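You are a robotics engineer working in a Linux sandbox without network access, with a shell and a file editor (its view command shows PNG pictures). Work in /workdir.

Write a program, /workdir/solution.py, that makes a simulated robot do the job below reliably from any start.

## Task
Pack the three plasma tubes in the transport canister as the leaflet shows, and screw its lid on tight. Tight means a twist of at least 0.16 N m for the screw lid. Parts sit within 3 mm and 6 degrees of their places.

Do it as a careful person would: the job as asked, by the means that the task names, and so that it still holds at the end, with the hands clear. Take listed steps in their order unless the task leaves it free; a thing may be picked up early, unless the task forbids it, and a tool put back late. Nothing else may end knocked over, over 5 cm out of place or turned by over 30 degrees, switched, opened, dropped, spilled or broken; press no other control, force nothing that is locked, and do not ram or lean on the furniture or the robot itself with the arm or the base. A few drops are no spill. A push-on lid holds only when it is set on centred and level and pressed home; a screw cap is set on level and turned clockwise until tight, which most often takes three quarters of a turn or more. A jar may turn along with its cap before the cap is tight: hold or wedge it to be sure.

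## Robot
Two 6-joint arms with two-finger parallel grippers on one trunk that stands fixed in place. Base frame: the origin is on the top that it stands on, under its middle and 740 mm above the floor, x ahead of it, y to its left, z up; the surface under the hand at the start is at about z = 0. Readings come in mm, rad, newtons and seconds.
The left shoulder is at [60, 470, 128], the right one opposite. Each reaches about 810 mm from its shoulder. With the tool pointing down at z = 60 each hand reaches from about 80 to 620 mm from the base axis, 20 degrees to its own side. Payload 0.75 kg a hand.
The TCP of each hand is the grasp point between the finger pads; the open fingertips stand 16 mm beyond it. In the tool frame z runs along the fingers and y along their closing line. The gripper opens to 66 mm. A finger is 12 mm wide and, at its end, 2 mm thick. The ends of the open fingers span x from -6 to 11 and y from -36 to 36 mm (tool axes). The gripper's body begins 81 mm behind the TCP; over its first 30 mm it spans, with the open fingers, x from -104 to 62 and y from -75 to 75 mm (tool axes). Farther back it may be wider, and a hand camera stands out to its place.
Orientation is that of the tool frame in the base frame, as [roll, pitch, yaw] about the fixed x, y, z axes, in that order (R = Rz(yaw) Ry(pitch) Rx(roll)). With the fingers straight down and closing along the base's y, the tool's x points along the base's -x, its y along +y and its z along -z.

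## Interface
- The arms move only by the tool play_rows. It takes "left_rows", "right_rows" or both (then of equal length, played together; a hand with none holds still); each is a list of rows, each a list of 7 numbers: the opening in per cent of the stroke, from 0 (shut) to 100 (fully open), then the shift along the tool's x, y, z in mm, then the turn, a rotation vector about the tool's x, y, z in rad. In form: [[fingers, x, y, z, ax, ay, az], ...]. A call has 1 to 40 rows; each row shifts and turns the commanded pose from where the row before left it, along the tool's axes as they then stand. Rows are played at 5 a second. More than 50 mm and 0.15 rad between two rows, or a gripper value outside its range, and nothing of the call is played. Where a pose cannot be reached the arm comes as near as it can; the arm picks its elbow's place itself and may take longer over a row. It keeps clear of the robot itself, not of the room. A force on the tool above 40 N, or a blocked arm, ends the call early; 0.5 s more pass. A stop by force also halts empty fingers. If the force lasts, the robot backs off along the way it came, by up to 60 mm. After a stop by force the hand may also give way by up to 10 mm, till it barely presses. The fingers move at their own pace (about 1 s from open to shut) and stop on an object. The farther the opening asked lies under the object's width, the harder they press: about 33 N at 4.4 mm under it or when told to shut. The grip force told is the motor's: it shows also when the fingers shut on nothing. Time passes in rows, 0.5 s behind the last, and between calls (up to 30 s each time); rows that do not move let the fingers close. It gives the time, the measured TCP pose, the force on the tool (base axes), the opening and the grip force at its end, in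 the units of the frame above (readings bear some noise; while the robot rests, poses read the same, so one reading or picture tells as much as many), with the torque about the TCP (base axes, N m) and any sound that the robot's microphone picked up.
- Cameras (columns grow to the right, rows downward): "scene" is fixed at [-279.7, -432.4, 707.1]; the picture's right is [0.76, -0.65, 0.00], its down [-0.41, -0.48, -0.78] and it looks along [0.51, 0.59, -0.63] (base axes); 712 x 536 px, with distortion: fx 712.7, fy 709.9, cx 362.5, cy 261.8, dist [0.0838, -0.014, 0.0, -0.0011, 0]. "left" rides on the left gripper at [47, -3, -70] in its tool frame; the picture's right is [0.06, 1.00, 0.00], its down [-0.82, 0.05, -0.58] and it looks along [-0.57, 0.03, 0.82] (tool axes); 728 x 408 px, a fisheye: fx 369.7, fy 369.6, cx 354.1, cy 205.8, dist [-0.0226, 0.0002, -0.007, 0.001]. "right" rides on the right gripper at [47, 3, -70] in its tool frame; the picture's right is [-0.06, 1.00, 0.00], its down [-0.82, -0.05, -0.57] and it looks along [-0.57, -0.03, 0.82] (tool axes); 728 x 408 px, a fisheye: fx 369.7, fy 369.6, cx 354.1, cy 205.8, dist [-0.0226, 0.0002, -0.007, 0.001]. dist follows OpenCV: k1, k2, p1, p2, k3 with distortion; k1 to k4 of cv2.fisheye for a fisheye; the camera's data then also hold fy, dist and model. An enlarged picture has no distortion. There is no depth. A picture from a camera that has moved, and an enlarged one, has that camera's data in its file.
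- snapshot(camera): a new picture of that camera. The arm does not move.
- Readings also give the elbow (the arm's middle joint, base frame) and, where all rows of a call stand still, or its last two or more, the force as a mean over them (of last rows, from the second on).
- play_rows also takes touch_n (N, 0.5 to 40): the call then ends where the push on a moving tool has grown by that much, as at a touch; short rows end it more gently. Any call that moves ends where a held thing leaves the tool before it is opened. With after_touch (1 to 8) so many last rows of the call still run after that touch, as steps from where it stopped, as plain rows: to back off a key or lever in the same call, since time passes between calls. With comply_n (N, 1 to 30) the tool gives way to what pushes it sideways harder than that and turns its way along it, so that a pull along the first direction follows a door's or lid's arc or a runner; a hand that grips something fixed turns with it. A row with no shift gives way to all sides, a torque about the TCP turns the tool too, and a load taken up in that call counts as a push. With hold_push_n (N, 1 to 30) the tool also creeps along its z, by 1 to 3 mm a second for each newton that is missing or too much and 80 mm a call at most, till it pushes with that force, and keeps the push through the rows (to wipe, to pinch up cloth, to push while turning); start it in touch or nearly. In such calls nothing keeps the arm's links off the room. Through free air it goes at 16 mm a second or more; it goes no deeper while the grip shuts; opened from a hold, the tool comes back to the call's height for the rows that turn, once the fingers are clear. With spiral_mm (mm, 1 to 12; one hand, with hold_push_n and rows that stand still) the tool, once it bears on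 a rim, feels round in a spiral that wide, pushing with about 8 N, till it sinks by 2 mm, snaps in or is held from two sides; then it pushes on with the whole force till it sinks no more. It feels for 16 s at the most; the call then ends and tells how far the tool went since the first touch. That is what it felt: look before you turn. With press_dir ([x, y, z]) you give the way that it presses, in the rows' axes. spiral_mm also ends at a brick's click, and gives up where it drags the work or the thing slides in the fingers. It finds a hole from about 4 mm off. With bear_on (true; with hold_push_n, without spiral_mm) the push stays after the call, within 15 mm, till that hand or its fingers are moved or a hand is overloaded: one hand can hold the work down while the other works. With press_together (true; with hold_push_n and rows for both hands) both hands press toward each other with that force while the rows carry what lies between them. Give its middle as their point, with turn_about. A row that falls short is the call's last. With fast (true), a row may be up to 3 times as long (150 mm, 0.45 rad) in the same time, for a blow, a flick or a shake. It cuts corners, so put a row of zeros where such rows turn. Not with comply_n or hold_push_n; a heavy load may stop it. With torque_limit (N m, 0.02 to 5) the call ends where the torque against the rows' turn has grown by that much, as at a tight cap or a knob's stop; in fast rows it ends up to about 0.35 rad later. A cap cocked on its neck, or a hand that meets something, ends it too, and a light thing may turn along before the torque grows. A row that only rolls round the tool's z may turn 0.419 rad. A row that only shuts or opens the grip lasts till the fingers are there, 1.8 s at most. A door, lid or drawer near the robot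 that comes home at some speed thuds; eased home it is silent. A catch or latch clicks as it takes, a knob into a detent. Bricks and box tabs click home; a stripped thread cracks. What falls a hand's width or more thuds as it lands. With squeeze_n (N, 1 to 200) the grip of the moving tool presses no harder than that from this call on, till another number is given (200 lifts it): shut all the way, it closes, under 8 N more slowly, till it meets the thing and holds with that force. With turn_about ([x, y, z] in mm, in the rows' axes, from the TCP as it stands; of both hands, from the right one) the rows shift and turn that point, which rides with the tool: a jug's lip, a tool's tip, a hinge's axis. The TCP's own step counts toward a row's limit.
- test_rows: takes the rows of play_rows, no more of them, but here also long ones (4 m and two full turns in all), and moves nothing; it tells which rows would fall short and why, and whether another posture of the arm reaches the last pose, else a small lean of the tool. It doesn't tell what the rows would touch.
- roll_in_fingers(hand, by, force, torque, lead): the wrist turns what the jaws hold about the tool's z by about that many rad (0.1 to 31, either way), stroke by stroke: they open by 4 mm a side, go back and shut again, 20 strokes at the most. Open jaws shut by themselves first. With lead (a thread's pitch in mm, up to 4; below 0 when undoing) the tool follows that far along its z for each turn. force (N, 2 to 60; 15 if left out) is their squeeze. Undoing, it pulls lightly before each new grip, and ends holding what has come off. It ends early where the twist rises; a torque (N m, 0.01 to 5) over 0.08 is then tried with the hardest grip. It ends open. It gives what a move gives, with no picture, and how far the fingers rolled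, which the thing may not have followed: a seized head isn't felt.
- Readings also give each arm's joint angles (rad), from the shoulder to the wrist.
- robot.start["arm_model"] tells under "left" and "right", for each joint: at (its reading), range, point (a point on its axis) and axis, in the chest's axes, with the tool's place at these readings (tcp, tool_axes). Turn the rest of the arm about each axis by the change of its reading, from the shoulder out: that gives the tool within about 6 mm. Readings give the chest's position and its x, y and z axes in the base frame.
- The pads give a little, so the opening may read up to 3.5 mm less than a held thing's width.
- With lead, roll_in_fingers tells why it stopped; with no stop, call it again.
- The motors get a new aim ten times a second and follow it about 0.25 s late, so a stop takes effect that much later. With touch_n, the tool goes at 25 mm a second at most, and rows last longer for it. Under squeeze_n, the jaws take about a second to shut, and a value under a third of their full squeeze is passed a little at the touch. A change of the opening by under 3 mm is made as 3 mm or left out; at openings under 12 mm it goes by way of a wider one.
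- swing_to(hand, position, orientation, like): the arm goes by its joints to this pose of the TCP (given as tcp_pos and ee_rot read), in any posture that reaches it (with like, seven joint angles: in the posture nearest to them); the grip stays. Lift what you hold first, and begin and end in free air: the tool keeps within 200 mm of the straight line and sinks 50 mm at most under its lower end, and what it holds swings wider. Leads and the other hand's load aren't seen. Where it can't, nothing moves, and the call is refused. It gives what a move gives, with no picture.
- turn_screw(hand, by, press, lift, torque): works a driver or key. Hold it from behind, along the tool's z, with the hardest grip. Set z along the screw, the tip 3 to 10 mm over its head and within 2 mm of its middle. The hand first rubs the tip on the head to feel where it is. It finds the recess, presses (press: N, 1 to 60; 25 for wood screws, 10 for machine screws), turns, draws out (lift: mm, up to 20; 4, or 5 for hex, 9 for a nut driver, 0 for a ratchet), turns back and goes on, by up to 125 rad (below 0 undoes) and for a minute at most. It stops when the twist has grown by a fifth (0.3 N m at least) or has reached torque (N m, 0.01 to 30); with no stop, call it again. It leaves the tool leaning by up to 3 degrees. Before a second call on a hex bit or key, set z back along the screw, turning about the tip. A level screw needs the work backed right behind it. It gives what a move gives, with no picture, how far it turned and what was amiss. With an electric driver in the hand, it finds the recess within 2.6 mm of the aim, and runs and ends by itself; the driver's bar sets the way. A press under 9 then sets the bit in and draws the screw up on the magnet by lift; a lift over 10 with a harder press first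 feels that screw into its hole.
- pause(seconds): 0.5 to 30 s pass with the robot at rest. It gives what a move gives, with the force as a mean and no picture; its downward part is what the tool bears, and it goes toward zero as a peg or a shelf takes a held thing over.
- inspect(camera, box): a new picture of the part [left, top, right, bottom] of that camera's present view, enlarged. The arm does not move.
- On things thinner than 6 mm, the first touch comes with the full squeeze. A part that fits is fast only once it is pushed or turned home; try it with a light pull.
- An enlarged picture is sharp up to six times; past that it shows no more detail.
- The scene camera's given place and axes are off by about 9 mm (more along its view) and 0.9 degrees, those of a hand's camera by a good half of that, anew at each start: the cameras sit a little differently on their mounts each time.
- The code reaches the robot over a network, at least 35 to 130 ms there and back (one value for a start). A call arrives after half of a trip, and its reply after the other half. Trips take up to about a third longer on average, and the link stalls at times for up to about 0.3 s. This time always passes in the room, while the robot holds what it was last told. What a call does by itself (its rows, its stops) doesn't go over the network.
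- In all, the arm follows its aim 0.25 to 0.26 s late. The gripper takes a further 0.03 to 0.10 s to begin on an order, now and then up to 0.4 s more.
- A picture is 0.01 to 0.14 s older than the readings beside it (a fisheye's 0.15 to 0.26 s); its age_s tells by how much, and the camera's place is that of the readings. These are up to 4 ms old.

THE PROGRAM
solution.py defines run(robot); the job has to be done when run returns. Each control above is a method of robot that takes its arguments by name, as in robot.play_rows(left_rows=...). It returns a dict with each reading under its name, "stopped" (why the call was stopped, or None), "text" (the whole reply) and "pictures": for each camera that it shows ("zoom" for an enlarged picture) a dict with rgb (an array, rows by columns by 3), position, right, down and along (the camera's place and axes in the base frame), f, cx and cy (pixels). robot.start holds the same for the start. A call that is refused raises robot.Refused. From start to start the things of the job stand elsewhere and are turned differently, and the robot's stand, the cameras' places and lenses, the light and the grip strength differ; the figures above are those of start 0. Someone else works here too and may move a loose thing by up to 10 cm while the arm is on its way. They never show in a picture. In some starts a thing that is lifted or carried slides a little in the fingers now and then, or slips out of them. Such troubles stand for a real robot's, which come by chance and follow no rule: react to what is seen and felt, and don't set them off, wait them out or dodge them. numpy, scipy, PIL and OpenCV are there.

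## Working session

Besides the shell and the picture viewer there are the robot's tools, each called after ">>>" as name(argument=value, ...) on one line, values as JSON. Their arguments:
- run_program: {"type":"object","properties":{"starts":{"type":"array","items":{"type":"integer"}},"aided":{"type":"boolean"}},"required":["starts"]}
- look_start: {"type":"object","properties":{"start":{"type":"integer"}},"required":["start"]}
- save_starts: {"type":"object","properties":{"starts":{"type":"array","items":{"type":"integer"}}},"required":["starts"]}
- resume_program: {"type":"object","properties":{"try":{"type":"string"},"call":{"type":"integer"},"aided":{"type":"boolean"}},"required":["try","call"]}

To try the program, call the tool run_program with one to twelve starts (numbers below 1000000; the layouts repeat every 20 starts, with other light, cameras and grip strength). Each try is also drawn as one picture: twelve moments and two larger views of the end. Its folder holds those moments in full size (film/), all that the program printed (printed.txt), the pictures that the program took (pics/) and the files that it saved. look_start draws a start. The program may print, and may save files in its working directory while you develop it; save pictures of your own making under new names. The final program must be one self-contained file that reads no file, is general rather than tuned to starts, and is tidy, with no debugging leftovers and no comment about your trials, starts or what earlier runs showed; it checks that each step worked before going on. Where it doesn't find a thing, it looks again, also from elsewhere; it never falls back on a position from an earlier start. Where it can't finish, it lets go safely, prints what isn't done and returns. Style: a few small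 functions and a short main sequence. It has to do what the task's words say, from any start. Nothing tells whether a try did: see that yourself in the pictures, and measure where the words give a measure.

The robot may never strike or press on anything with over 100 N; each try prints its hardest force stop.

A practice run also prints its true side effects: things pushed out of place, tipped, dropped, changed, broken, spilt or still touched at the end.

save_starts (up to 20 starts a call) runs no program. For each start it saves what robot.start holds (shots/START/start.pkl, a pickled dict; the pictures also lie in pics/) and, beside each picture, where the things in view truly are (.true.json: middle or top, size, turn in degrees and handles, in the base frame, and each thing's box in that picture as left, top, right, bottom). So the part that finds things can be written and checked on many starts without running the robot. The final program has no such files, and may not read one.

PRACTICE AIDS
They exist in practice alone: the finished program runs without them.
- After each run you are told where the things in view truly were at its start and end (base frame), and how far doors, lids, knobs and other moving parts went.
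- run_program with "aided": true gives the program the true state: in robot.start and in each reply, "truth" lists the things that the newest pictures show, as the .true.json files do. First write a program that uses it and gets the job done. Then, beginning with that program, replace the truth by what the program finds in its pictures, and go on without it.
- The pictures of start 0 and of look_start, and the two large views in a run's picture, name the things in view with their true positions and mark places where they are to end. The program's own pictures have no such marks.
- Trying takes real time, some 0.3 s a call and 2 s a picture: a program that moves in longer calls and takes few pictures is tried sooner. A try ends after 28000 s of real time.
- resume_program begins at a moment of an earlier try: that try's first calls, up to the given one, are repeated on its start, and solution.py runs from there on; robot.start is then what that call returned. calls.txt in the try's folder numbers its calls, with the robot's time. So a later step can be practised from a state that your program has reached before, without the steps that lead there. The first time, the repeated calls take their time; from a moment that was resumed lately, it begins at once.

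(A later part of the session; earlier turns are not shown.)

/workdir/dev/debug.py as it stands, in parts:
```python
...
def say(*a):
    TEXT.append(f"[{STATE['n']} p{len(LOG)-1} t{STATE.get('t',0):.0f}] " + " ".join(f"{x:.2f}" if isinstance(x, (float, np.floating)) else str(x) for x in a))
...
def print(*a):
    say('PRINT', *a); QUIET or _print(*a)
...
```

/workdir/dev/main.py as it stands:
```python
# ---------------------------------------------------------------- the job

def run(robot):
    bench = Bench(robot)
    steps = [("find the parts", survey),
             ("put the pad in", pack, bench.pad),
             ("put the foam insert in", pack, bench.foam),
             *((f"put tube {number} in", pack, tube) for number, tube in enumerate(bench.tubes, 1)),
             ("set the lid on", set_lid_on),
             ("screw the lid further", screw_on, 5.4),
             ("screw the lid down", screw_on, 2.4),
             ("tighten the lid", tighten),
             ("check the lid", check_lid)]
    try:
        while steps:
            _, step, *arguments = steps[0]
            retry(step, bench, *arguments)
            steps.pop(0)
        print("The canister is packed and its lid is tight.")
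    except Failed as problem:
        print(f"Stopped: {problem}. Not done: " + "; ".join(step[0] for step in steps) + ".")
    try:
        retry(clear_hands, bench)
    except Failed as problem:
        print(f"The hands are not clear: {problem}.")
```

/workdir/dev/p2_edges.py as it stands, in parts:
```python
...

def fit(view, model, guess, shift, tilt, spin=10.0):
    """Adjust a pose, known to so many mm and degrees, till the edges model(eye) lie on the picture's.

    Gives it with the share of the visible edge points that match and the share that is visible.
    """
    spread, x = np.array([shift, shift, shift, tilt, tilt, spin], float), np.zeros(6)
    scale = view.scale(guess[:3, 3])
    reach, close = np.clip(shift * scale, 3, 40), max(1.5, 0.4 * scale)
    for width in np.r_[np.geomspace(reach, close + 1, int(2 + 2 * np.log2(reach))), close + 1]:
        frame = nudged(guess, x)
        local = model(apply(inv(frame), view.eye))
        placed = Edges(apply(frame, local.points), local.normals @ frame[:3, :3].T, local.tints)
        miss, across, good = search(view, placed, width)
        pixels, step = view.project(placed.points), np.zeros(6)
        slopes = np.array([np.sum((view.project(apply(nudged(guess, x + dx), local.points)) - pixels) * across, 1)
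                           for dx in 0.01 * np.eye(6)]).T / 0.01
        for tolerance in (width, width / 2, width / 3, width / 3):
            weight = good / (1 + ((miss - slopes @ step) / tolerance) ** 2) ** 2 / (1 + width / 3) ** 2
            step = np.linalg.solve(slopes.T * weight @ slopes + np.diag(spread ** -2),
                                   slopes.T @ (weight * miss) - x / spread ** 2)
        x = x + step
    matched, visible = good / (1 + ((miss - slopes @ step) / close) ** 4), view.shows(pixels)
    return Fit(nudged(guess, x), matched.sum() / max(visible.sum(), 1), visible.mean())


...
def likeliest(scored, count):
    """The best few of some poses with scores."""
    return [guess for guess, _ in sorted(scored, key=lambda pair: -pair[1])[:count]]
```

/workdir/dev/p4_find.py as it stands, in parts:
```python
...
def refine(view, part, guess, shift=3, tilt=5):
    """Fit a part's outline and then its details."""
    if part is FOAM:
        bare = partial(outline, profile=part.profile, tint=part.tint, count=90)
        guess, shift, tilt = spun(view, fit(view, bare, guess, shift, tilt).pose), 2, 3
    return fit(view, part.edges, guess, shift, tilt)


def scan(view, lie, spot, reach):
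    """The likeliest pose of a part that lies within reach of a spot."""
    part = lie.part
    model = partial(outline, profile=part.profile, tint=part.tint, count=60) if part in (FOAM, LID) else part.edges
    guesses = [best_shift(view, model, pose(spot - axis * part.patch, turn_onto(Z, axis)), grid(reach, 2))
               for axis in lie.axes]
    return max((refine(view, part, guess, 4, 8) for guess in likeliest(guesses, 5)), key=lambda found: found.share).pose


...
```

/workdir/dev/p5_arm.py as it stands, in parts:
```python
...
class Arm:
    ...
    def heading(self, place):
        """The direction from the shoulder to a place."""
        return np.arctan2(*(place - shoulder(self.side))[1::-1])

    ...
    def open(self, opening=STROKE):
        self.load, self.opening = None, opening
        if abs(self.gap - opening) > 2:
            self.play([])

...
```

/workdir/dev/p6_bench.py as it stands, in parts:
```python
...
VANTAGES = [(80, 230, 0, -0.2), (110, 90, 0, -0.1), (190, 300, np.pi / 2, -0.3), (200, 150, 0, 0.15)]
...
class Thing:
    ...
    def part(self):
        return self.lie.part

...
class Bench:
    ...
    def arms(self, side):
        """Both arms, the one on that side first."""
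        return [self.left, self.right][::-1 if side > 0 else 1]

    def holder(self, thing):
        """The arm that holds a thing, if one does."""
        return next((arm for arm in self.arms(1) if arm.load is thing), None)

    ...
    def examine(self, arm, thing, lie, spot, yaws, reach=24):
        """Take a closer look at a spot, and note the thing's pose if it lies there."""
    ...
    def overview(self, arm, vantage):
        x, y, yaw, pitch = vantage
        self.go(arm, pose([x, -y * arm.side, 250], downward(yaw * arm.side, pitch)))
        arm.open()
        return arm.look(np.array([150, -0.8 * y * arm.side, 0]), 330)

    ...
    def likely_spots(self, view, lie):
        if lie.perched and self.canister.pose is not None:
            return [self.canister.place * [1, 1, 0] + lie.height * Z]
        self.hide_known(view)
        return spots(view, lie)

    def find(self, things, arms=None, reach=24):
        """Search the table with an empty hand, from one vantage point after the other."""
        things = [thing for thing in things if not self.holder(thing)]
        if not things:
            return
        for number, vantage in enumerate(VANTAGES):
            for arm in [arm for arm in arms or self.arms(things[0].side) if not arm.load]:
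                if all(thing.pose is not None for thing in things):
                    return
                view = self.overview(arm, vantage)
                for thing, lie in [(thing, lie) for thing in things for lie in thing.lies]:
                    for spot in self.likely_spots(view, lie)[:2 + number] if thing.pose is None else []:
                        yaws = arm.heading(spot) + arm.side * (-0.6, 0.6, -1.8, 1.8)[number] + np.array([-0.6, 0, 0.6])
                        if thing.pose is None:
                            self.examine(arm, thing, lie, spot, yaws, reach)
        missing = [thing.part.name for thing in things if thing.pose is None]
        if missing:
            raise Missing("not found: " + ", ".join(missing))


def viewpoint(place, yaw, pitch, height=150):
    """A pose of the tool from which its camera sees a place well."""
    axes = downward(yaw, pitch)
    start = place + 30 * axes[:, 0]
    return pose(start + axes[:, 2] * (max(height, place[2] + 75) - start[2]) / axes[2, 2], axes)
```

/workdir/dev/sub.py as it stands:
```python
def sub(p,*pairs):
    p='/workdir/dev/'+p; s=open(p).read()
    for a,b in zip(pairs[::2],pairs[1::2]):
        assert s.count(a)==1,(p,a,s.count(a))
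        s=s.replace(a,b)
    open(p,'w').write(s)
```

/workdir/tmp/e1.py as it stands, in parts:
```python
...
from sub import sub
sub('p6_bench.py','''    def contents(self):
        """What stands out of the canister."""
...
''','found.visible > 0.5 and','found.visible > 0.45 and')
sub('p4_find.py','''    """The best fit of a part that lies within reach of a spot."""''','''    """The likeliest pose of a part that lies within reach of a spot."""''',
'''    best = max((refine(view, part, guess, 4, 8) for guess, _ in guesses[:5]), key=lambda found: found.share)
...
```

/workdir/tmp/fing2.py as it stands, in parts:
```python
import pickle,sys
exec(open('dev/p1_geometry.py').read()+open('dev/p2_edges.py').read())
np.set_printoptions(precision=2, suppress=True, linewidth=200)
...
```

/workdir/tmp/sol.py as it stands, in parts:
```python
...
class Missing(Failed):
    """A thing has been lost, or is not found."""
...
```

>>> run_program(starts=[110,111,112,113,114,115,116,117,118,119])

```text
start 110: the program ran to its end; ended at 713 s after 346 calls; force stops 0; side effects: none; picture: runs/046_start110/film.png
truly, at the start (base frame, mm): transport canister middle [184.0, 6.0, 31.0], turned -82.0 degrees; absorbent pad middle [77.0, 278.0, 18.0], turned 103.0 degrees; foam insert middle [258.0, 293.0, 25.0], turned 90.0 degrees; plasma tube middle [113.0, 170.0, 51.0], turned -90.0 degrees; plasma tube middle [153.0, 170.0, 51.0], turned -90.0 degrees; plasma tube middle [193.0, 170.0, 51.0], turned -90.0 degrees; screw lid middle [173.0, -202.0, 36.0], turned 42.0 degrees; canister leaflet middle [401.0, -25.0, 133.0], turned -96.0 degrees; lid board middle [98.0, -176.0, 7.0], turned -75.0 degrees; tube board middle [148.0, 210.0, 19.0],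 turned -90.0 degrees
truly, at the end (base frame, mm): transport canister middle [177.0, 2.0, 31.0], turned -138.0 degrees; foam insert middle [177.0, 2.0, 45.0], turned 51.0 degrees; plasma tube middle [179.0, 14.0, 61.0], turned -144.0 degrees; plasma tube middle [166.0, -2.0, 61.0], turned -159.0 degrees; screw lid middle [177.0, 2.0, 80.0], turned 158.0 degrees; tube board middle [148.0, 210.0, 19.0], turned -90.0 degrees; lid board middle [98.0, -176.0, 7.0], turned -75.0 degrees; canister leaflet middle [401.0, -25.0, 133.0], turned -96.0 degrees
The canister is packed and its lid is tight.

start 111: the program ran to its end; ended at 727 s after 354 calls; force stops 0; side effects: none; picture: runs/046_start111/film.png
truly, at the start (base frame, mm): transport canister middle [88.0, 46.0, 31.0], turned -89.0 degrees; absorbent pad middle [3.0, 279.0, 18.0], turned -17.0 degrees; foam insert middle [189.0, 349.0, 30.0], turned 161.0 degrees; plasma tube middle [50.0, 220.0, 51.0], turned -90.0 degrees; plasma tube middle [90.0, 220.0, 51.0], turned -90.0 degrees; plasma tube middle [130.0, 220.0, 51.0], turned -90.0 degrees; screw lid middle [66.0, -110.0, 41.0], turned 85.0 degrees; tube board middle [85.0, 260.0, 19.0], turned -90.0 degrees; canister leaflet middle [355.0, -45.0, 133.0], turned -84.0 degrees
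truly, at the end (base frame, mm): transport canister middle [137.0, 29.0, 31.0], turned -141.0 degrees; foam insert middle [137.0, 29.0, 45.0], turned 37.0 degrees; plasma tube middle [144.0, 19.0, 61.0], turned -142.0 degrees; screw lid middle [137.0, 29.0, 80.0], turned 169.0 degrees; tube board middle [85.0, 260.0, 19.0], turned -90.0 degrees; lid board middle [33.0, -140.0, 7.0], turned -90.0 degrees; canister leaflet middle [355.0, -45.0, 133.0], turned -84.0 degrees
the canister is not where it was; trying again
The canister is packed and its lid is tight.

start 112: the program ran to its end; ended at 775 s after 388 calls; force stops 0; side effects: none; picture: runs/046_start112/film.png
truly, at the start (base frame, mm): transport canister middle [202.0, -77.0, 31.0], turned -88.0 degrees; absorbent pad middle [63.0, 179.0, 18.0], turned -175.0 degrees; foam insert middle [255.0, 224.0, 25.0], turned -41.0 degrees; plasma tube middle [110.0, 120.0, 51.0], turned -91.0 degrees; plasma tube middle [150.0, 120.0, 51.0], turned -91.0 degrees; plasma tube middle [190.0, 119.0, 51.0], turned -91.0 degrees; screw lid middle [161.0, -184.0, 42.0], turned 67.0 degrees; canister leaflet middle [447.0, -103.0, 133.0], turned -85.0 degrees; tube board middle [145.0, 160.0, 19.0], turned -91.0 degrees; lid board middle [182.0, -214.0, 7.0], turned -96.0 degrees
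truly, at the end (base frame, mm): transport canister middle [175.0, -28.0, 31.0], turned -144.0 degrees; foam insert middle [175.0, -29.0, 45.0], turned -100.0 degrees; plasma tube middle [183.0, -20.0, 61.0], turned -146.0 degrees; plasma tube middle [164.0, -26.0, 61.0], turned -159.0 degrees; screw lid middle [175.0, -28.0, 80.0], turned -159.0 degrees; lid board middle [195.0, -212.0, 7.0], turned -104.0 degrees; tube board middle [145.0, 160.0, 19.0], turned -91.0 degrees; canister leaflet middle [447.0, -103.0, 133.0], turned -85.0 degrees
The canister is packed and its lid is tight.

start 113: the program ran to its end; ended at 850 s after 401 calls; force stops 0; side effects: none; picture: runs/046_start113/film.png
truly, at the start (base frame, mm): transport canister middle [170.0, 76.0, 31.0], turned -75.0 degrees; absorbent pad middle [165.0, 334.0, 17.0], turned 12.0 degrees; foam insert middle [242.0, 364.0, 30.0], turned -2.0 degrees; plasma tube middle [163.0, 212.0, 51.0], turned -79.0 degrees; plasma tube middle [202.0, 220.0, 51.0], turned -79.0 degrees; plasma tube middle [241.0, 227.0, 51.0], turned -79.0 degrees; screw lid middle [142.0, -159.0, 38.0], turned -58.0 degrees; tube board middle [190.0, 258.0, 19.0], turned -79.0 degrees; canister leaflet middle [425.0, -22.0, 133.0], turned -84.0 degrees; lid board middle [203.0, -122.0, 7.0], turned -70.0 degrees
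truly, at the end (base frame, mm): transport canister middle [167.0, 29.0, 31.0], turned -128.0 degrees; absorbent pad middle [167.0, 29.0, 12.0], turned -103.0 degrees; foam insert middle [167.0, 29.0, 45.0], turned -113.0 degrees; plasma tube middle [168.0, 17.0, 61.0], turned -135.0 degrees; plasma tube middle [177.0, 36.0, 61.0], turned -151.0 degrees; plasma tube middle [155.0, 33.0, 61.0], turned -160.0 degrees; screw lid middle [167.0, 29.0, 80.0], turned 41.0 degrees; tube board middle [190.0, 258.0, 19.0], turned -80.0 degrees; lid board middle [203.0, -122.0, 7.0], turned -70.0 degrees
The canister is packed and its lid is tight.

start 114: the program ran to its end; ended at 759 s after 370 calls; force stops 0; side effects: none; picture: runs/046_start114/film.png
truly, at the start (base frame, mm): transport canister middle [146.0, 59.0, 31.0], turned -87.0 degrees; absorbent pad middle [33.0, 186.0, 17.0], turned 175.0 degrees; foam insert middle [168.0, 372.0, 25.0], turned -3.0 degrees; plasma tube middle [87.0, 193.0, 51.0], turned -84.0 degrees; plasma tube middle [127.0, 197.0, 51.0], turned -84.0 degrees; plasma tube middle [167.0, 201.0, 51.0], turned -84.0 degrees; screw lid middle [54.0, -89.0, 37.0], turned -166.0 degrees; tube board middle [118.0, 236.0, 19.0], turned -84.0 degrees; canister leaflet middle [396.0, -6.0, 133.0], turned -93.0 degrees
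truly, at the end (base frame, mm): transport canister middle [137.0, 30.0, 31.0], turned -138.0 degrees; absorbent pad middle [137.0, 31.0, 12.0], turned -170.0 degrees; foam insert middle [137.0, 31.0, 45.0], turned -130.0 degrees; plasma tube middle [148.0, 35.0, 61.0], turned -119.0 degrees; plasma tube middle [128.0, 39.0, 61.0], turned -136.0 degrees; plasma tube middle [135.0, 19.0, 61.0], turned -136.0 degrees; screw lid middle [137.0, 30.0, 80.0], turned 35.0 degrees; tube board middle [118.0, 236.0, 19.0], turned -84.0 degrees; lid board middle [62.0, -157.0, 7.0], turned -125.0 degrees
The canister is packed and its lid is tight.

start 115: the program ran to its end; ended at 823 s after 393 calls; force stops 0; side effects: none; picture: runs/046_start115/film.png
truly, at the start (base frame, mm): transport canister middle [143.0, -28.0, 31.0], turned -81.0 degrees; absorbent pad middle [67.0, 139.0, 15.0], turned 108.0 degrees; foam insert middle [229.0, 290.0, 32.0], turned 111.0 degrees; plasma tube middle [128.0, 165.0, 51.0], turned -92.0 degrees; plasma tube middle [168.0, 164.0, 51.0], turned -92.0 degrees; plasma tube middle [208.0, 162.0, 51.0], turned -92.0 degrees; screw lid middle [247.0, -176.0, 30.0], turned 94.0 degrees; canister leaflet middle [438.0, -18.0, 133.0], turned -80.0 degrees; tube board middle [164.0, 204.0, 19.0], turned -92.0 degrees; lid board middle [151.0, -171.0, 7.0], turned -88.0 degrees
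truly, at the end (base frame, mm): transport canister middle [142.0, -27.0, 31.0], turned -136.0 degrees; foam insert middle [143.0, -27.0, 45.0], turned 3.0 degrees; plasma tube middle [153.0, -20.0, 61.0], turned -149.0 degrees; plasma tube middle [132.0, -21.0, 61.0], turned -160.0 degrees; screw lid middle [142.0, -27.0, 80.0], turned -72.0 degrees; tube board middle [164.0, 204.0, 19.0], turned -92.0 degrees; lid board middle [151.0, -171.0, 7.0], turned -88.0 degrees
The canister is packed and its lid is tight.

start 116: the program ran to its end; ended at 728 s after 366 calls; force stops 0; side effects: none; picture: runs/046_start116/film.png
truly, at the start (base frame, mm): transport canister middle [140.0, 2.0, 31.0], turned -104.0 degrees; absorbent pad middle [85.0, 229.0, 18.0], turned -82.0 degrees; foam insert middle [269.0, 235.0, 25.0], turned -66.0 degrees; plasma tube middle [95.0, 160.0, 51.0], turned -82.0 degrees; plasma tube middle [135.0, 165.0, 51.0], turned -82.0 degrees; plasma tube middle [174.0, 171.0, 51.0], turned -82.0 degrees; screw lid middle [89.0, -220.0, 41.0], turned -30.0 degrees; canister leaflet middle [383.0, -36.0, 133.0], turned -96.0 degrees; tube board middle [124.0, 204.0, 19.0], turned -82.0 degrees; lid board middle [114.0, -198.0, 7.0], turned -76.0 degrees
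truly, at the end (base frame, mm): transport canister middle [132.0, 3.0, 31.0], turned -153.0 degrees; absorbent pad middle [132.0, 2.0, 12.0], turned -117.0 degrees; foam insert middle [132.0, 3.0, 45.0], turned -146.0 degrees; plasma tube middle [126.0, 13.0, 61.0], turned -133.0 degrees; plasma tube middle [144.0, 4.0, 61.0], turned -134.0 degrees; plasma tube middle [127.0, -8.0, 61.0], turned -140.0 degrees; screw lid middle [132.0, 3.0, 80.0], turned 98.0 degrees; lid board middle [118.0, -200.0, 7.0], turned -85.0 degrees; tube board middle [124.0, 204.0, 19.0], turned -82.0 degrees; canister leaflet middle [383.0, -36.0, 133.0], turned -96.0 degrees
The canister is packed and its lid is tight.

start 117: the program ran to its end; ended at 760 s after 392 calls; force stops 0; side effects: none; picture: runs/046_start117/film.png
truly, at the start (base frame, mm): transport canister middle [207.0, -105.0, 31.0], turned -64.0 degrees; absorbent pad middle [120.0, 122.0, 18.0], turned -80.0 degrees; foam insert middle [212.0, 204.0, 30.0], turned -32.0 degrees; plasma tube middle [132.0, 53.0, 51.0], turned -80.0 degrees; plasma tube middle [172.0, 60.0, 51.0], turned -80.0 degrees; plasma tube middle [211.0, 67.0, 51.0], turned -80.0 degrees; screw lid middle [100.0, -273.0, 37.0], turned 74.0 degrees; canister leaflet middle [387.0, -147.0, 133.0], turned -87.0 degrees; tube board middle [160.0, 99.0, 19.0], turned -80.0 degrees; lid board middle [176.0, -276.0, 7.0], turned -104.0 degrees
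truly, at the end (base frame, mm): transport canister middle [165.0, -42.0, 31.0], turned -119.0 degrees; absorbent pad middle [164.0, -43.0, 12.0], turned -119.0 degrees; foam insert middle [165.0, -42.0, 45.0], turned -55.0 degrees; plasma tube middle [165.0, -29.0, 61.0], turned -138.0 degrees; plasma tube middle [156.0, -49.0, 61.0], turned -169.0 degrees; screw lid middle [165.0, -42.0, 80.0], turned -173.0 degrees; lid board middle [176.0, -275.0, 7.0], turned -104.0 degrees; canister leaflet middle [387.0, -147.0, 133.0], turned -87.0 degrees; tube board middle [160.0, 99.0, 19.0], turned -80.0 degrees
The canister is packed and its lid is tight.

start 118: the program ran to its end; ended at 794 s after 393 calls; force stops 0; side effects: none; picture: runs/046_start118/film.png
truly, at the start (base frame, mm): transport canister middle [146.0, 54.0, 31.0], turned -119.0 degrees; absorbent pad middle [106.0, 338.0, 17.0], turned -115.0 degrees; foam insert middle [208.0, 324.0, 30.0], turned -13.0 degrees; plasma tube middle [63.0, 220.0, 51.0], turned -90.0 degrees; plasma tube middle [103.0, 220.0, 51.0], turned -90.0 degrees; plasma tube middle [143.0, 220.0, 51.0], turned -90.0 degrees; screw lid middle [103.0, -133.0, 41.0], turned -116.0 degrees; tube board middle [98.0, 260.0, 19.0], turned -90.0 degrees
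truly, at the end (base frame, mm): transport canister middle [137.0, 33.0, 31.0], turned -172.0 degrees; absorbent pad middle [137.0, 33.0, 12.0], turned -145.0 degrees; foam insert middle [138.0, 33.0, 45.0], turned -129.0 degrees; plasma tube middle [137.0, 21.0, 61.0], turned -142.0 degrees; screw lid middle [137.0, 33.0, 80.0], turned 17.0 degrees; tube board middle [98.0, 260.0, 19.0], turned -90.0 degrees; lid board middle [55.0, -128.0, 7.0], turned -94.0 degrees
The canister is packed and its lid is tight.

start 119: the program ran to its end; ended at 701 s after 342 calls; force stops 0; side effects: none; picture: runs/046_start119/film.png
truly, at the start (base frame, mm): transport canister middle [134.0, 26.0, 31.0], turned -62.0 degrees; absorbent pad middle [7.0, 259.0, 16.0], turned 173.0 degrees; foam insert middle [200.0, 306.0, 25.0], turned 158.0 degrees; plasma tube middle [63.0, 170.0, 51.0], turned -90.0 degrees; plasma tube middle [103.0, 170.0, 51.0], turned -90.0 degrees; plasma tube middle [143.0, 170.0, 51.0], turned -90.0 degrees; screw lid middle [49.0, -191.0, 35.0], turned -135.0 degrees; canister leaflet middle [370.0, 83.0, 133.0], turned -95.0 degrees; tube board middle [98.0, 210.0, 19.0], turned -90.0 degrees
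truly, at the end (base frame, mm): transport canister middle [137.0, 24.0, 31.0], turned -111.0 degrees; foam insert middle [137.0, 24.0, 45.0], turned 87.0 degrees; plasma tube middle [130.0, 14.0, 61.0], turned -121.0 degrees; plasma tube middle [150.0, 23.0, 61.0], turned -137.0 degrees; screw lid middle [137.0, 24.0, 80.0], turned -24.0 degrees; tube board middle [98.0, 210.0, 19.0], turned -90.0 degrees; lid board middle [127.0, -142.0, 7.0], turned -98.0 degrees; canister leaflet middle [370.0, 83.0, 133.0], turned -95.0 degrees
The canister is packed and its lid is tight.
```

```bash
cd /workdir && for s in 100 101 102 103 104 105 106 107 108 109; do echo "== $s"; grep -E "twist|PRINT|STOPPED|SHORT|TEXT" runs/045_start$s/say.txt | cut -c1-200; done
```

```text
== 100
[103 p35 t219] PRINT the foam insert is not where it was; trying again
[378 p73 t787]   twist 0.38 [-0.05, -0.03, 0.14, 0.22, 0.27, 0.16, 0.25, 0.25, 0.28, 0.26, 0.31, 0.35, -0.02]
[389 p74 t813] PRINT The canister is packed and its lid is tight.
== 101
[327 p66 t664]   twist 0.37 [-0.04, -0.01, 0.22, 0.23, 0.25, 0.25, 0.3, 0.3, 0.28, 0.31, 0.36, 0.05]
[338 p67 t688] PRINT The canister is packed and its lid is tight.
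== 102
[350 p67 t694]   twist 0.58 [-0.06, 0.05, 0.18, 0.21, 0.21, 0.32, 0.26, 0.28, 0.26, 0.29, 0.34, 0.39, 0.33, 0.33, 0.03, -0.05, 0.11, 0.35, 0.33, 0.34, 0.31, 0.63, 0.09]
[361 p68 t716] PRINT The canister is packed and its lid is tight.
== 103
[328 p69 t690]   twist 0.39 [-0.01, 0.01, 0.2, 0.21, 0.18, 0.2, 0.33, 0.31, 0.24, 0.31, 0.34, 0.33, 0.3, 0.37, 0.07, -0.02, 0.21, 0.32, 0.34, 0.4, 0.07]
[339 p70 t713] PRINT The canister is packed and its lid is tight.
== 104
[98 p32 t217] PRINT the pad lies differently; trying again
[364 p71 t747]   twist 0.48 [-0.04, 0.04, 0.22, 0.21, 0.24, 0.26, 0.24, 0.29, 0.31, 0.33, 0.33, 0.33, 0.31, 0.34, 0.03, 0.05, 0.22, 0.33, 0.36, 0.33, 0.33, 0.52, 0.06]
[375 p72 t771] PRINT The canister is packed and its lid is tight.
== 105
[332 p66 t655]   twist 0.48 [-0.05, 0.07, 0.22, 0.26, 0.25, 0.31, 0.32, 0.3, 0.3, 0.32, 0.36, 0.35, 0.38, 0.37, 0.02, -0.04, 0.21, 0.38, 0.3, 0.55, 0.03]
[343 p67 t678] PRINT The canister is packed and its lid is tight.
== 106
[232 p59 t466] PRINT the lid is not where it was; trying again
[329 p69 t674]   twist 0.50 [0.0, 0.02, 0.19, 0.2, 0.25, 0.23, 0.23, 0.25, 0.27, 0.31, 0.33, 0.33, 0.36, 0.32, 0.01, 0.0, 0.23, 0.36, 0.37, 0.3, 0.37, 0.35, 0.52, 0.07]
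[340 p70 t697] PRINT The canister is packed and its lid is tight.
== 107
[346 p66 t674]   twist 0.37 [-0.07, 0.02, 0.18, 0.2, 0.26, 0.24, 0.29, 0.32, 0.29, 0.34, 0.3, 0.38, 0.33, 0.32, -0.04, -0.02, 0.22, 0.3, 0.34, 0.39, 0.12]
[357 p67 t697] PRINT The canister is packed and its lid is tight.
== 108
[358 p68 t730]   twist 0.37 [-0.03, 0.05, 0.13, 0.22, 0.19, 0.2, 0.21, 0.2, 0.22, 0.22, 0.28, 0.29, 0.31, 0.32, 0.02, -0.05, 0.23, 0.37, 0.33, 0.38, 0.32, 0.38, 0.37, 0.4, 0.42, 0.01]
[369 p69 t752] PRINT The canister is packed and its lid is tight.
== 109
[344 p69 t681]   twist 0.40 [-0.05, 0.04, 0.17, 0.19, 0.2, 0.26, 0.25, 0.27, 0.26, 0.31, 0.28, 0.35, 0.29, 0.31, 0.01, 0.0, 0.2, 0.35, 0.34, 0.31, 0.36, 0.44, 0.04]
[355 p70 t704] PRINT The canister is packed and its lid is tight.
```

```bash
cd /workdir && for s in 110 111 112 113 114 115 116 117 118 119; do echo "== $s"; grep -E "twist|PRINT|STOPPED|SHORT|TEXT" runs/046_start$s/say.txt | grep -v "is packed" | cut -c1-170; done; python3 - <<'E'
import glob,re,collections
c=collections.Counter(); n=0
for f in sorted(glob.glob('runs/0[34]*_start*/say.txt')):
    r=int(f[5:8])
    if r in (41,42,43,44) or r<34: continue
    n+=1; step=''
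    for l in open(f):
        if ' STEP ' in l: step=l.split('STEP')[1].strip()
        if 'PRINT' in l and 'is packed' not in l: c[(step,l.split('PRINT')[1].strip()[:60])]+=1
print(n)
for k,v in sorted(c.items()): print(v,k)
E
```

```text
== 110
[334 p70 t684]   twist 0.48 [-0.03, -0.01, 0.12, 0.21, 0.22, 0.2, 0.25, 0.27, 0.29, 0.29, 0.3, 0.31, 0.33, 0.3, 0.04, -0.03, 0.18, 0.31, 0.32, 0.31, 0.35, 0.32, 0.3, 0.47
== 111
[75 p28 t169] PRINT the canister is not where it was; trying again
[342 p69 t696]   twist 0.60 [-0.05, 0.03, 0.16, 0.22, 0.18, 0.28, 0.25, 0.31, 0.25, 0.38, 0.31, 0.35, 0.37, 0.35, 0.02, -0.03, 0.21, 0.3, 0.33, 0.36, 0.34, 0.38, 0.63, 0.
== 112
[376 p78 t746]   twist 0.45 [-0.02, 0.04, 0.19, 0.2, 0.21, 0.25, 0.2, 0.22, 0.28, 0.25, 0.29, 0.27, 0.33, 0.29, -0.02, -0.06, 0.21, 0.35, 0.33, 0.33, 0.32, 0.37, 0.29, 0.
== 113
[388 p71 t814]   twist 0.53 [-0.01, 0.06, 0.18, 0.21, 0.28, 0.24, 0.26, 0.25, 0.31, 0.25, 0.32, 0.32, 0.35, 0.33, 0.01, -0.02, 0.28, 0.36, 0.35, 0.37, 0.33, 0.59, 0.06]
== 114
[358 p70 t727]   twist 0.58 [-0.01, 0.05, 0.11, 0.19, 0.2, 0.21, 0.24, 0.25, 0.24, 0.26, 0.31, 0.32, 0.32, 0.29, 0.0, -0.05, 0.21, 0.38, 0.34, 0.37, 0.36, 0.4, 0.4, 0.63,
== 115
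[380 p71 t787]   twist 0.47 [0.02, 0.01, 0.16, 0.21, 0.22, 0.18, 0.23, 0.25, 0.22, 0.28, 0.31, 0.32, 0.32, 0.34, 0.0, -0.02, 0.23, 0.31, 0.32, 0.34, 0.34, 0.32, 0.31, 0.4
== 116
[354 p66 t697]   twist 0.55 [0.0, 0.06, 0.3, 0.26, 0.22, 0.33, 0.32, 0.28, 0.31, 0.29, 0.38, 0.32, 0.31, 0.36, 0.04, -0.02, 0.19, 0.37, 0.39, 0.39, 0.36, 0.61, 0.08]
== 117
[380 p69 t732]   twist 0.45 [-0.03, 0.01, 0.16, 0.19, 0.24, 0.24, 0.23, 0.31, 0.31, 0.27, 0.27, 0.33, 0.36, 0.34, 0.11, -0.03, 0.19, 0.35, 0.34, 0.32, 0.35, 0.46, 0.12]
== 118
[381 p71 t763]   twist 0.48 [-0.04, 0.05, 0.13, 0.27, 0.28, 0.25, 0.28, 0.28, 0.32, 0.35, 0.33, 0.32, 0.4, 0.28, 0.08, -0.08, 0.18, 0.35, 0.34, 0.35, 0.38, 0.53, 0.09]
== 119
[330 p66 t670]   twist 0.37 [-0.02, 0.0, 0.2, 0.26, 0.23, 0.26, 0.28, 0.26, 0.26, 0.3, 0.32, 0.31, 0.34, 0.35, 0.02, -0.04, 0.17, 0.37, 0.01]
68
1 ('calibrate', 'off [ 3.96 -0.55  0.  ] 4.00 descended False [0.3  2.14 7.75')
1 ('calibrate', 'off [1.25 2.17 0.  ] 2.50 descended False [1.01 1.77 6.88]')
1 ('calibrate', 'off [2.44 3.17 0.  ] 4.00 descended False [1.31 2.14 6.46]')
1 ('calibrate', 'off [5.45 0.73 0.  ] 5.50 descended False [1.76 2.59 7.26]')
1 ('foam insert pack', 'Stopped: not found: foam insert. Not done: put the foam inse')
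6 ('foam insert pack', 'not found: foam insert; trying again')
3 ('foam insert pack', 'the foam insert has left the fingers; trying again')
3 ('foam insert pack', 'the foam insert is not where it was; trying again')
1 ('foam insert pack', 'the left arm was stopped; trying again')
2 ('pad pack', 'the canister is not where it was; trying again')
1 ('pad pack', 'the left arm was stopped; trying again')
2 ('pad pack', 'the pad is not where it was; trying again')
1 ('pad pack', 'the pad lies differently; trying again')
1 ('set_lid_on', 'Stopped: no hand gets at the lid. Not done: set the lid on; ')
1 ('set_lid_on', 'Stopped: not found: canister. Not done: set the lid on; scre')
1 ('set_lid_on', 'Stopped: not found: lid. Not done: set the lid on; screw the')
1 ('set_lid_on', 'Stopped: the right arm refused: it found no way there; nothi')
6 ('set_lid_on', 'no hand gets at the lid; trying again')
5 ('set_lid_on', 'not found: canister; trying again')
6 ('set_lid_on', 'not found: lid; trying again')
1 ('set_lid_on', 'the canister is not where it was; trying again')
1 ('set_lid_on', 'the lid caught on the way in; trying again')
2 ('set_lid_on', 'the lid has left the fingers; trying again')
2 ('set_lid_on', 'the lid is not where it was; trying again')
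1 ('set_lid_on', 'the lid lies differently; trying again')
3 ('set_lid_on', 'the right arm refused: it found no way there; nothing moved;')
4 ('set_lid_on', 'the right arm was stopped; trying again')
1 ('tighten', 'the right hand does not get to its place; trying again')
4 ('tube pack', 'Stopped: not found: tube. Not done: put tube 1 in; put tube ')
2 ('tube pack', 'Stopped: not found: tube. Not done: put tube 2 in; put tube ')
1 ('tube pack', 'Stopped: not found: tube. Not done: put tube 3 in; set the l')
42 ('tube pack', 'not found: tube; trying again')
2 ('tube pack', 'the tube caught on the way in; trying again')
7 ('tube pack', 'the tube has left the fingers; trying again')
```

View /workdir/runs/046_start117/film.png

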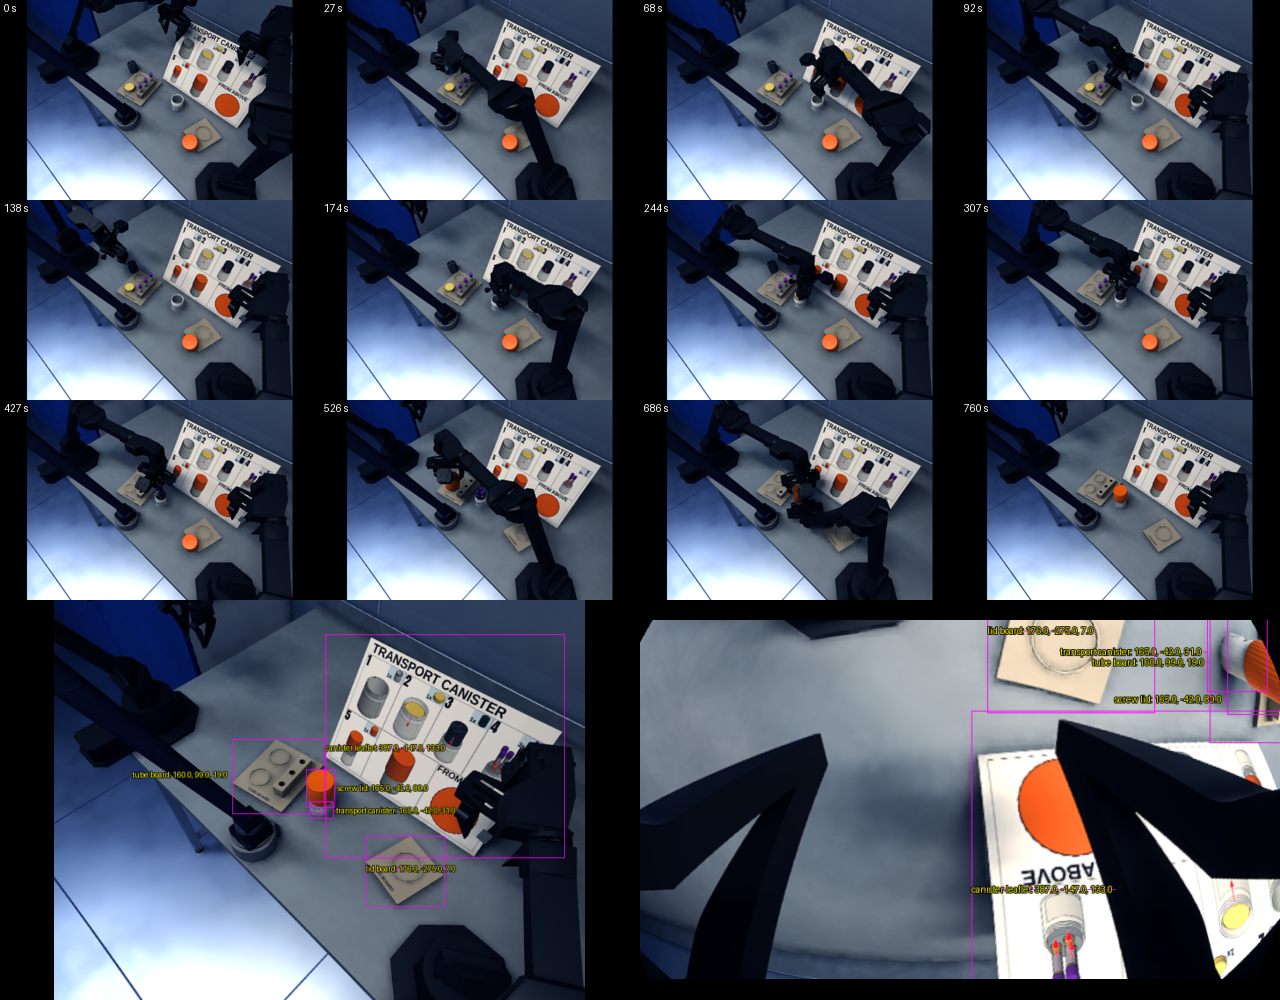

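```bash
cd /workdir && python3 - <<'E'
import glob,re,collections
for f in sorted(glob.glob('runs/0[2-4]*_start*/say.txt')):
    step=''; L=open(f).read().split('\n')
    for i,l in enumerate(L):
        if ' STEP ' in l: step=l.split('STEP')[1].strip()
        if 'PRINT' in l and ('is not where it was;' in l or 'lies differently' in l):
            print(f[5:-8], step, '|', l[:70])
E
ls runs | sed 's/_start.*//' | uniq -c | tail -22 | tr '\n' ' '
```

```text
027_start36 tighten | [281 p65 t426] PRINT the lid lies differently; trying again
028_start40 foam insert pack | [100 p37 t163] PRINT the foam insert is not where it was; trying again
028_start40 tube pack | [251 p73 t372] PRINT the canister is not where it was; trying again
028_start40 tube pack | [267 p80 t405] PRINT the canister is not where it was; trying again
028_start42 foam insert pack | [135 p42 t220] PRINT the canister is not where it was; trying again
028_start48 set_lid_on | [227 p61 t360] PRINT the lid lies differently; trying again
028_start48 set_lid_on | [249 p64 t404] PRINT the lid lies differently; trying again
029_start44 pad pack | [74 p31 t164] PRINT the pad lies differently; trying again
029_start44 pad pack | [78 p32 t175] PRINT the pad lies differently; trying again
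029_start58 set_lid_on | [263 p66 t513] PRINT the canister is not where it was; trying again
029_start58 set_lid_on | [274 p70 t555] PRINT the canister is not where it was; trying again
029_start58 set_lid_on | [285 p74 t597] PRINT the canister is not where it was; trying again
029_start58 set_lid_on | [297 p78 t641] PRINT the canister is not where it was; trying again
032_start49 calibrate | [12 p4 t27] PRINT the canister is not where it was; trying again
032_start53 calibrate | [39 p13 t89] PRINT the canister is not where it was; trying again
032_start53 calibrate | [45 p16 t101] PRINT the canister is not where it was; trying again
032_start53 calibrate | [51 p19 t114] PRINT the canister is not where it was; trying again
032_start53 calibrate | [58 p22 t128] PRINT the canister is not where it was; trying again
032_start53 calibrate | [93 p36 t208] PRINT the canister is not where it was; trying again
032_start64 pad pack | [99 p32 t214] PRINT the pad is not where it was; trying again
032_start64 set_lid_on | [281 p70 t549] PRINT the canister is not where it was; trying again
033_start60 foam insert pack | [105 p35 t219] PRINT the foam insert is not where it was; trying again
033_start65 foam insert pack | [114 p35 t233] PRINT the foam insert is not where it was; trying again
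033_start78 pad pack | [82 p31 t186] PRINT the canister is not where it was; trying again
036_start85 pad pack | [84 p31 t180] PRINT the pad is not where it was; trying again
036_start85 set_lid_on | [274 p69 t531] PRINT the canister is not where it was; trying again
038_start86 set_lid_on | [233 p59 t458] PRINT the lid is not where it was; trying again
038_start86 set_lid_on | [241 p62 t475] PRINT the lid lies differently; trying again
038_start97 pad pack | [86 p33 t193] PRINT the canister is not where it was; trying again
040_start14 foam insert pack | [129 p36 t273] PRINT the foam insert is not where it was; trying again
040_start19 pad pack | [80 p30 t181] PRINT the pad is not where it was; trying again
040_start20 foam insert pack | [108 p35 t221] PRINT the foam insert is not where it was; trying again
041_start10 set_lid_on | [252 p63 t514] PRINT the lid is not where it was; trying again
041_start14 pad pack | [93 p31 t210] PRINT the pad is not where it was; trying again
041_start16 foam insert pack | [127 p38 t276] PRINT the foam insert is not where it was; trying again
041_start20 calibrate | [20 p7 t44] PRINT the canister is not where it was; trying again
041_start20 foam insert pack | [201 p61 t418] PRINT the canister is not where it was; trying again
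042_start25 pad pack | [76 p29 t169] PRINT the pad is not where it was; trying again
044_start29 calibrate | [23 p8 t48] PRINT the canister is not where it was; trying again
045_start100 foam insert pack | [103 p35 t219] PRINT the foam insert is not where it was; trying again
045_start104 pad pack | [98 p32 t217] PRINT the pad lies differently; trying again
045_start106 set_lid_on | [232 p59 t466] PRINT the lid is not where it was; trying again
046_start111 pad pack | [75 p28 t169] PRINT the canister is not where it was; trying again
      1 025       1 026       1 027       4 028       8 029       1 030       1 031      12 032      12 033       2 034      12 035       3 036       1 037      12 038       6 039      12 040      12 041       8 042       8 043       8 044      10 045      10 046 
```

```bash
cd /workdir/dev && mkdir -p old5 && cp p*.py main.py debug.py old5/ && cat sub.py && python3 - <<'E'
from sub import sub
sub('p2_edges.py', 'def fit(view, model, guess, shift, tilt, spin=10.0):', 'def fit(view, model, guess, shift, tilt, twist=10.0):')
sub('p2_edges.py', 'tilt, tilt, spin], float)', 'tilt, tilt, twist], float)')
sub('p4_find.py', '''    return max((refine(view, part, guess, 4, 8) for guess in likeliest(guesses, 5)), key=lambda found: found.share).pose
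''', '''    fits = [refine(view, part, guess, 4, 8) for guess in likeliest(guesses, 5)]
    return max(fits, key=lambda found: found.share).pose
''')
s=open('p6_bench.py').read()
a=s.index('    def find(self, things'); b=s.index('def viewpoint(')
s=s[:a]+'''    def look_round(self, arm, number, things, reach):
        """Look from a vantage point, and examine the spots at which the things seem to lie."""
        view = self.overview(arm, VANTAGES[number])
        yaws = arm.side * (-0.6, 0.6, -1.8, 1.8)[number] + np.array([-0.6, 0, 0.6])
        for thing, lie in [(thing, lie) for thing in things for lie in thing.lies]:
            for spot in self.likely_spots(view, lie)[:2 + number] if thing.pose is None else []:
                if thing.pose is None:
                    self.examine(arm, thing, lie, spot, arm.heading(spot) + yaws, reach)

    def find(self, things, arms=None, reach=24):
        """Search the table with an empty hand, from one vantage point after the other."""
        def missing():
            return [thing for thing in things if thing.pose is None and not self.holder(thing)]
        for number, arm in itertools.product(range(len(VANTAGES)), arms or self.arms(things[0].side)):
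            if missing() and not arm.load:
                self.look_round(arm, number, missing(), reach)
        if missing():
            raise Missing("not found: " + ", ".join(thing.part.name for thing in missing()))


'''+s[b:]
open('p6_bench.py','w').write(s)
E
awk 'length>120{print FILENAME": "FNR": "length": "$0}' p[0-9]*.py main.py; python3 -m pyflakes --version; python3 -m flake8 --version; python3 -m pylint --version
```

```text
def sub(p,*pairs):
    p='/workdir/dev/'+p; s=open(p).read()
    for a,b in zip(pairs[::2],pairs[1::2]):
        assert s.count(a)==1,(p,a,s.count(a))
        s=s.replace(a,b)
    open(p,'w').write(s)
p6_bench.py: 157: 123:             routes.append((min(room, 0) - height / 50 - 10 * detour, ends[0], [path[0], path[-1]] * (detour > 0) + [last]))
p8_pack.py: 40: 121:             options.append([beside @ pose(Z * (carry_height(bench) - part.foot(beside @ held)) / beside[2, 2]), *frames])
p8_pack.py: 141: 121:         plan = bench.choose(arm, [[viewpoint(place, facing + yaw, pitch)] for yaw in turns for pitch in pitches], STROKE)
p8_pack.py: 240: 127:             ways.append((hold.cost + twist.cost + 2 * abs(yaw - holder.heading(lid.place)), holder, hold, twister, twist, yaw))
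python3.13: No module named pyflakes
python3.13: No module named flake8
python3.13: No module named pylint
```

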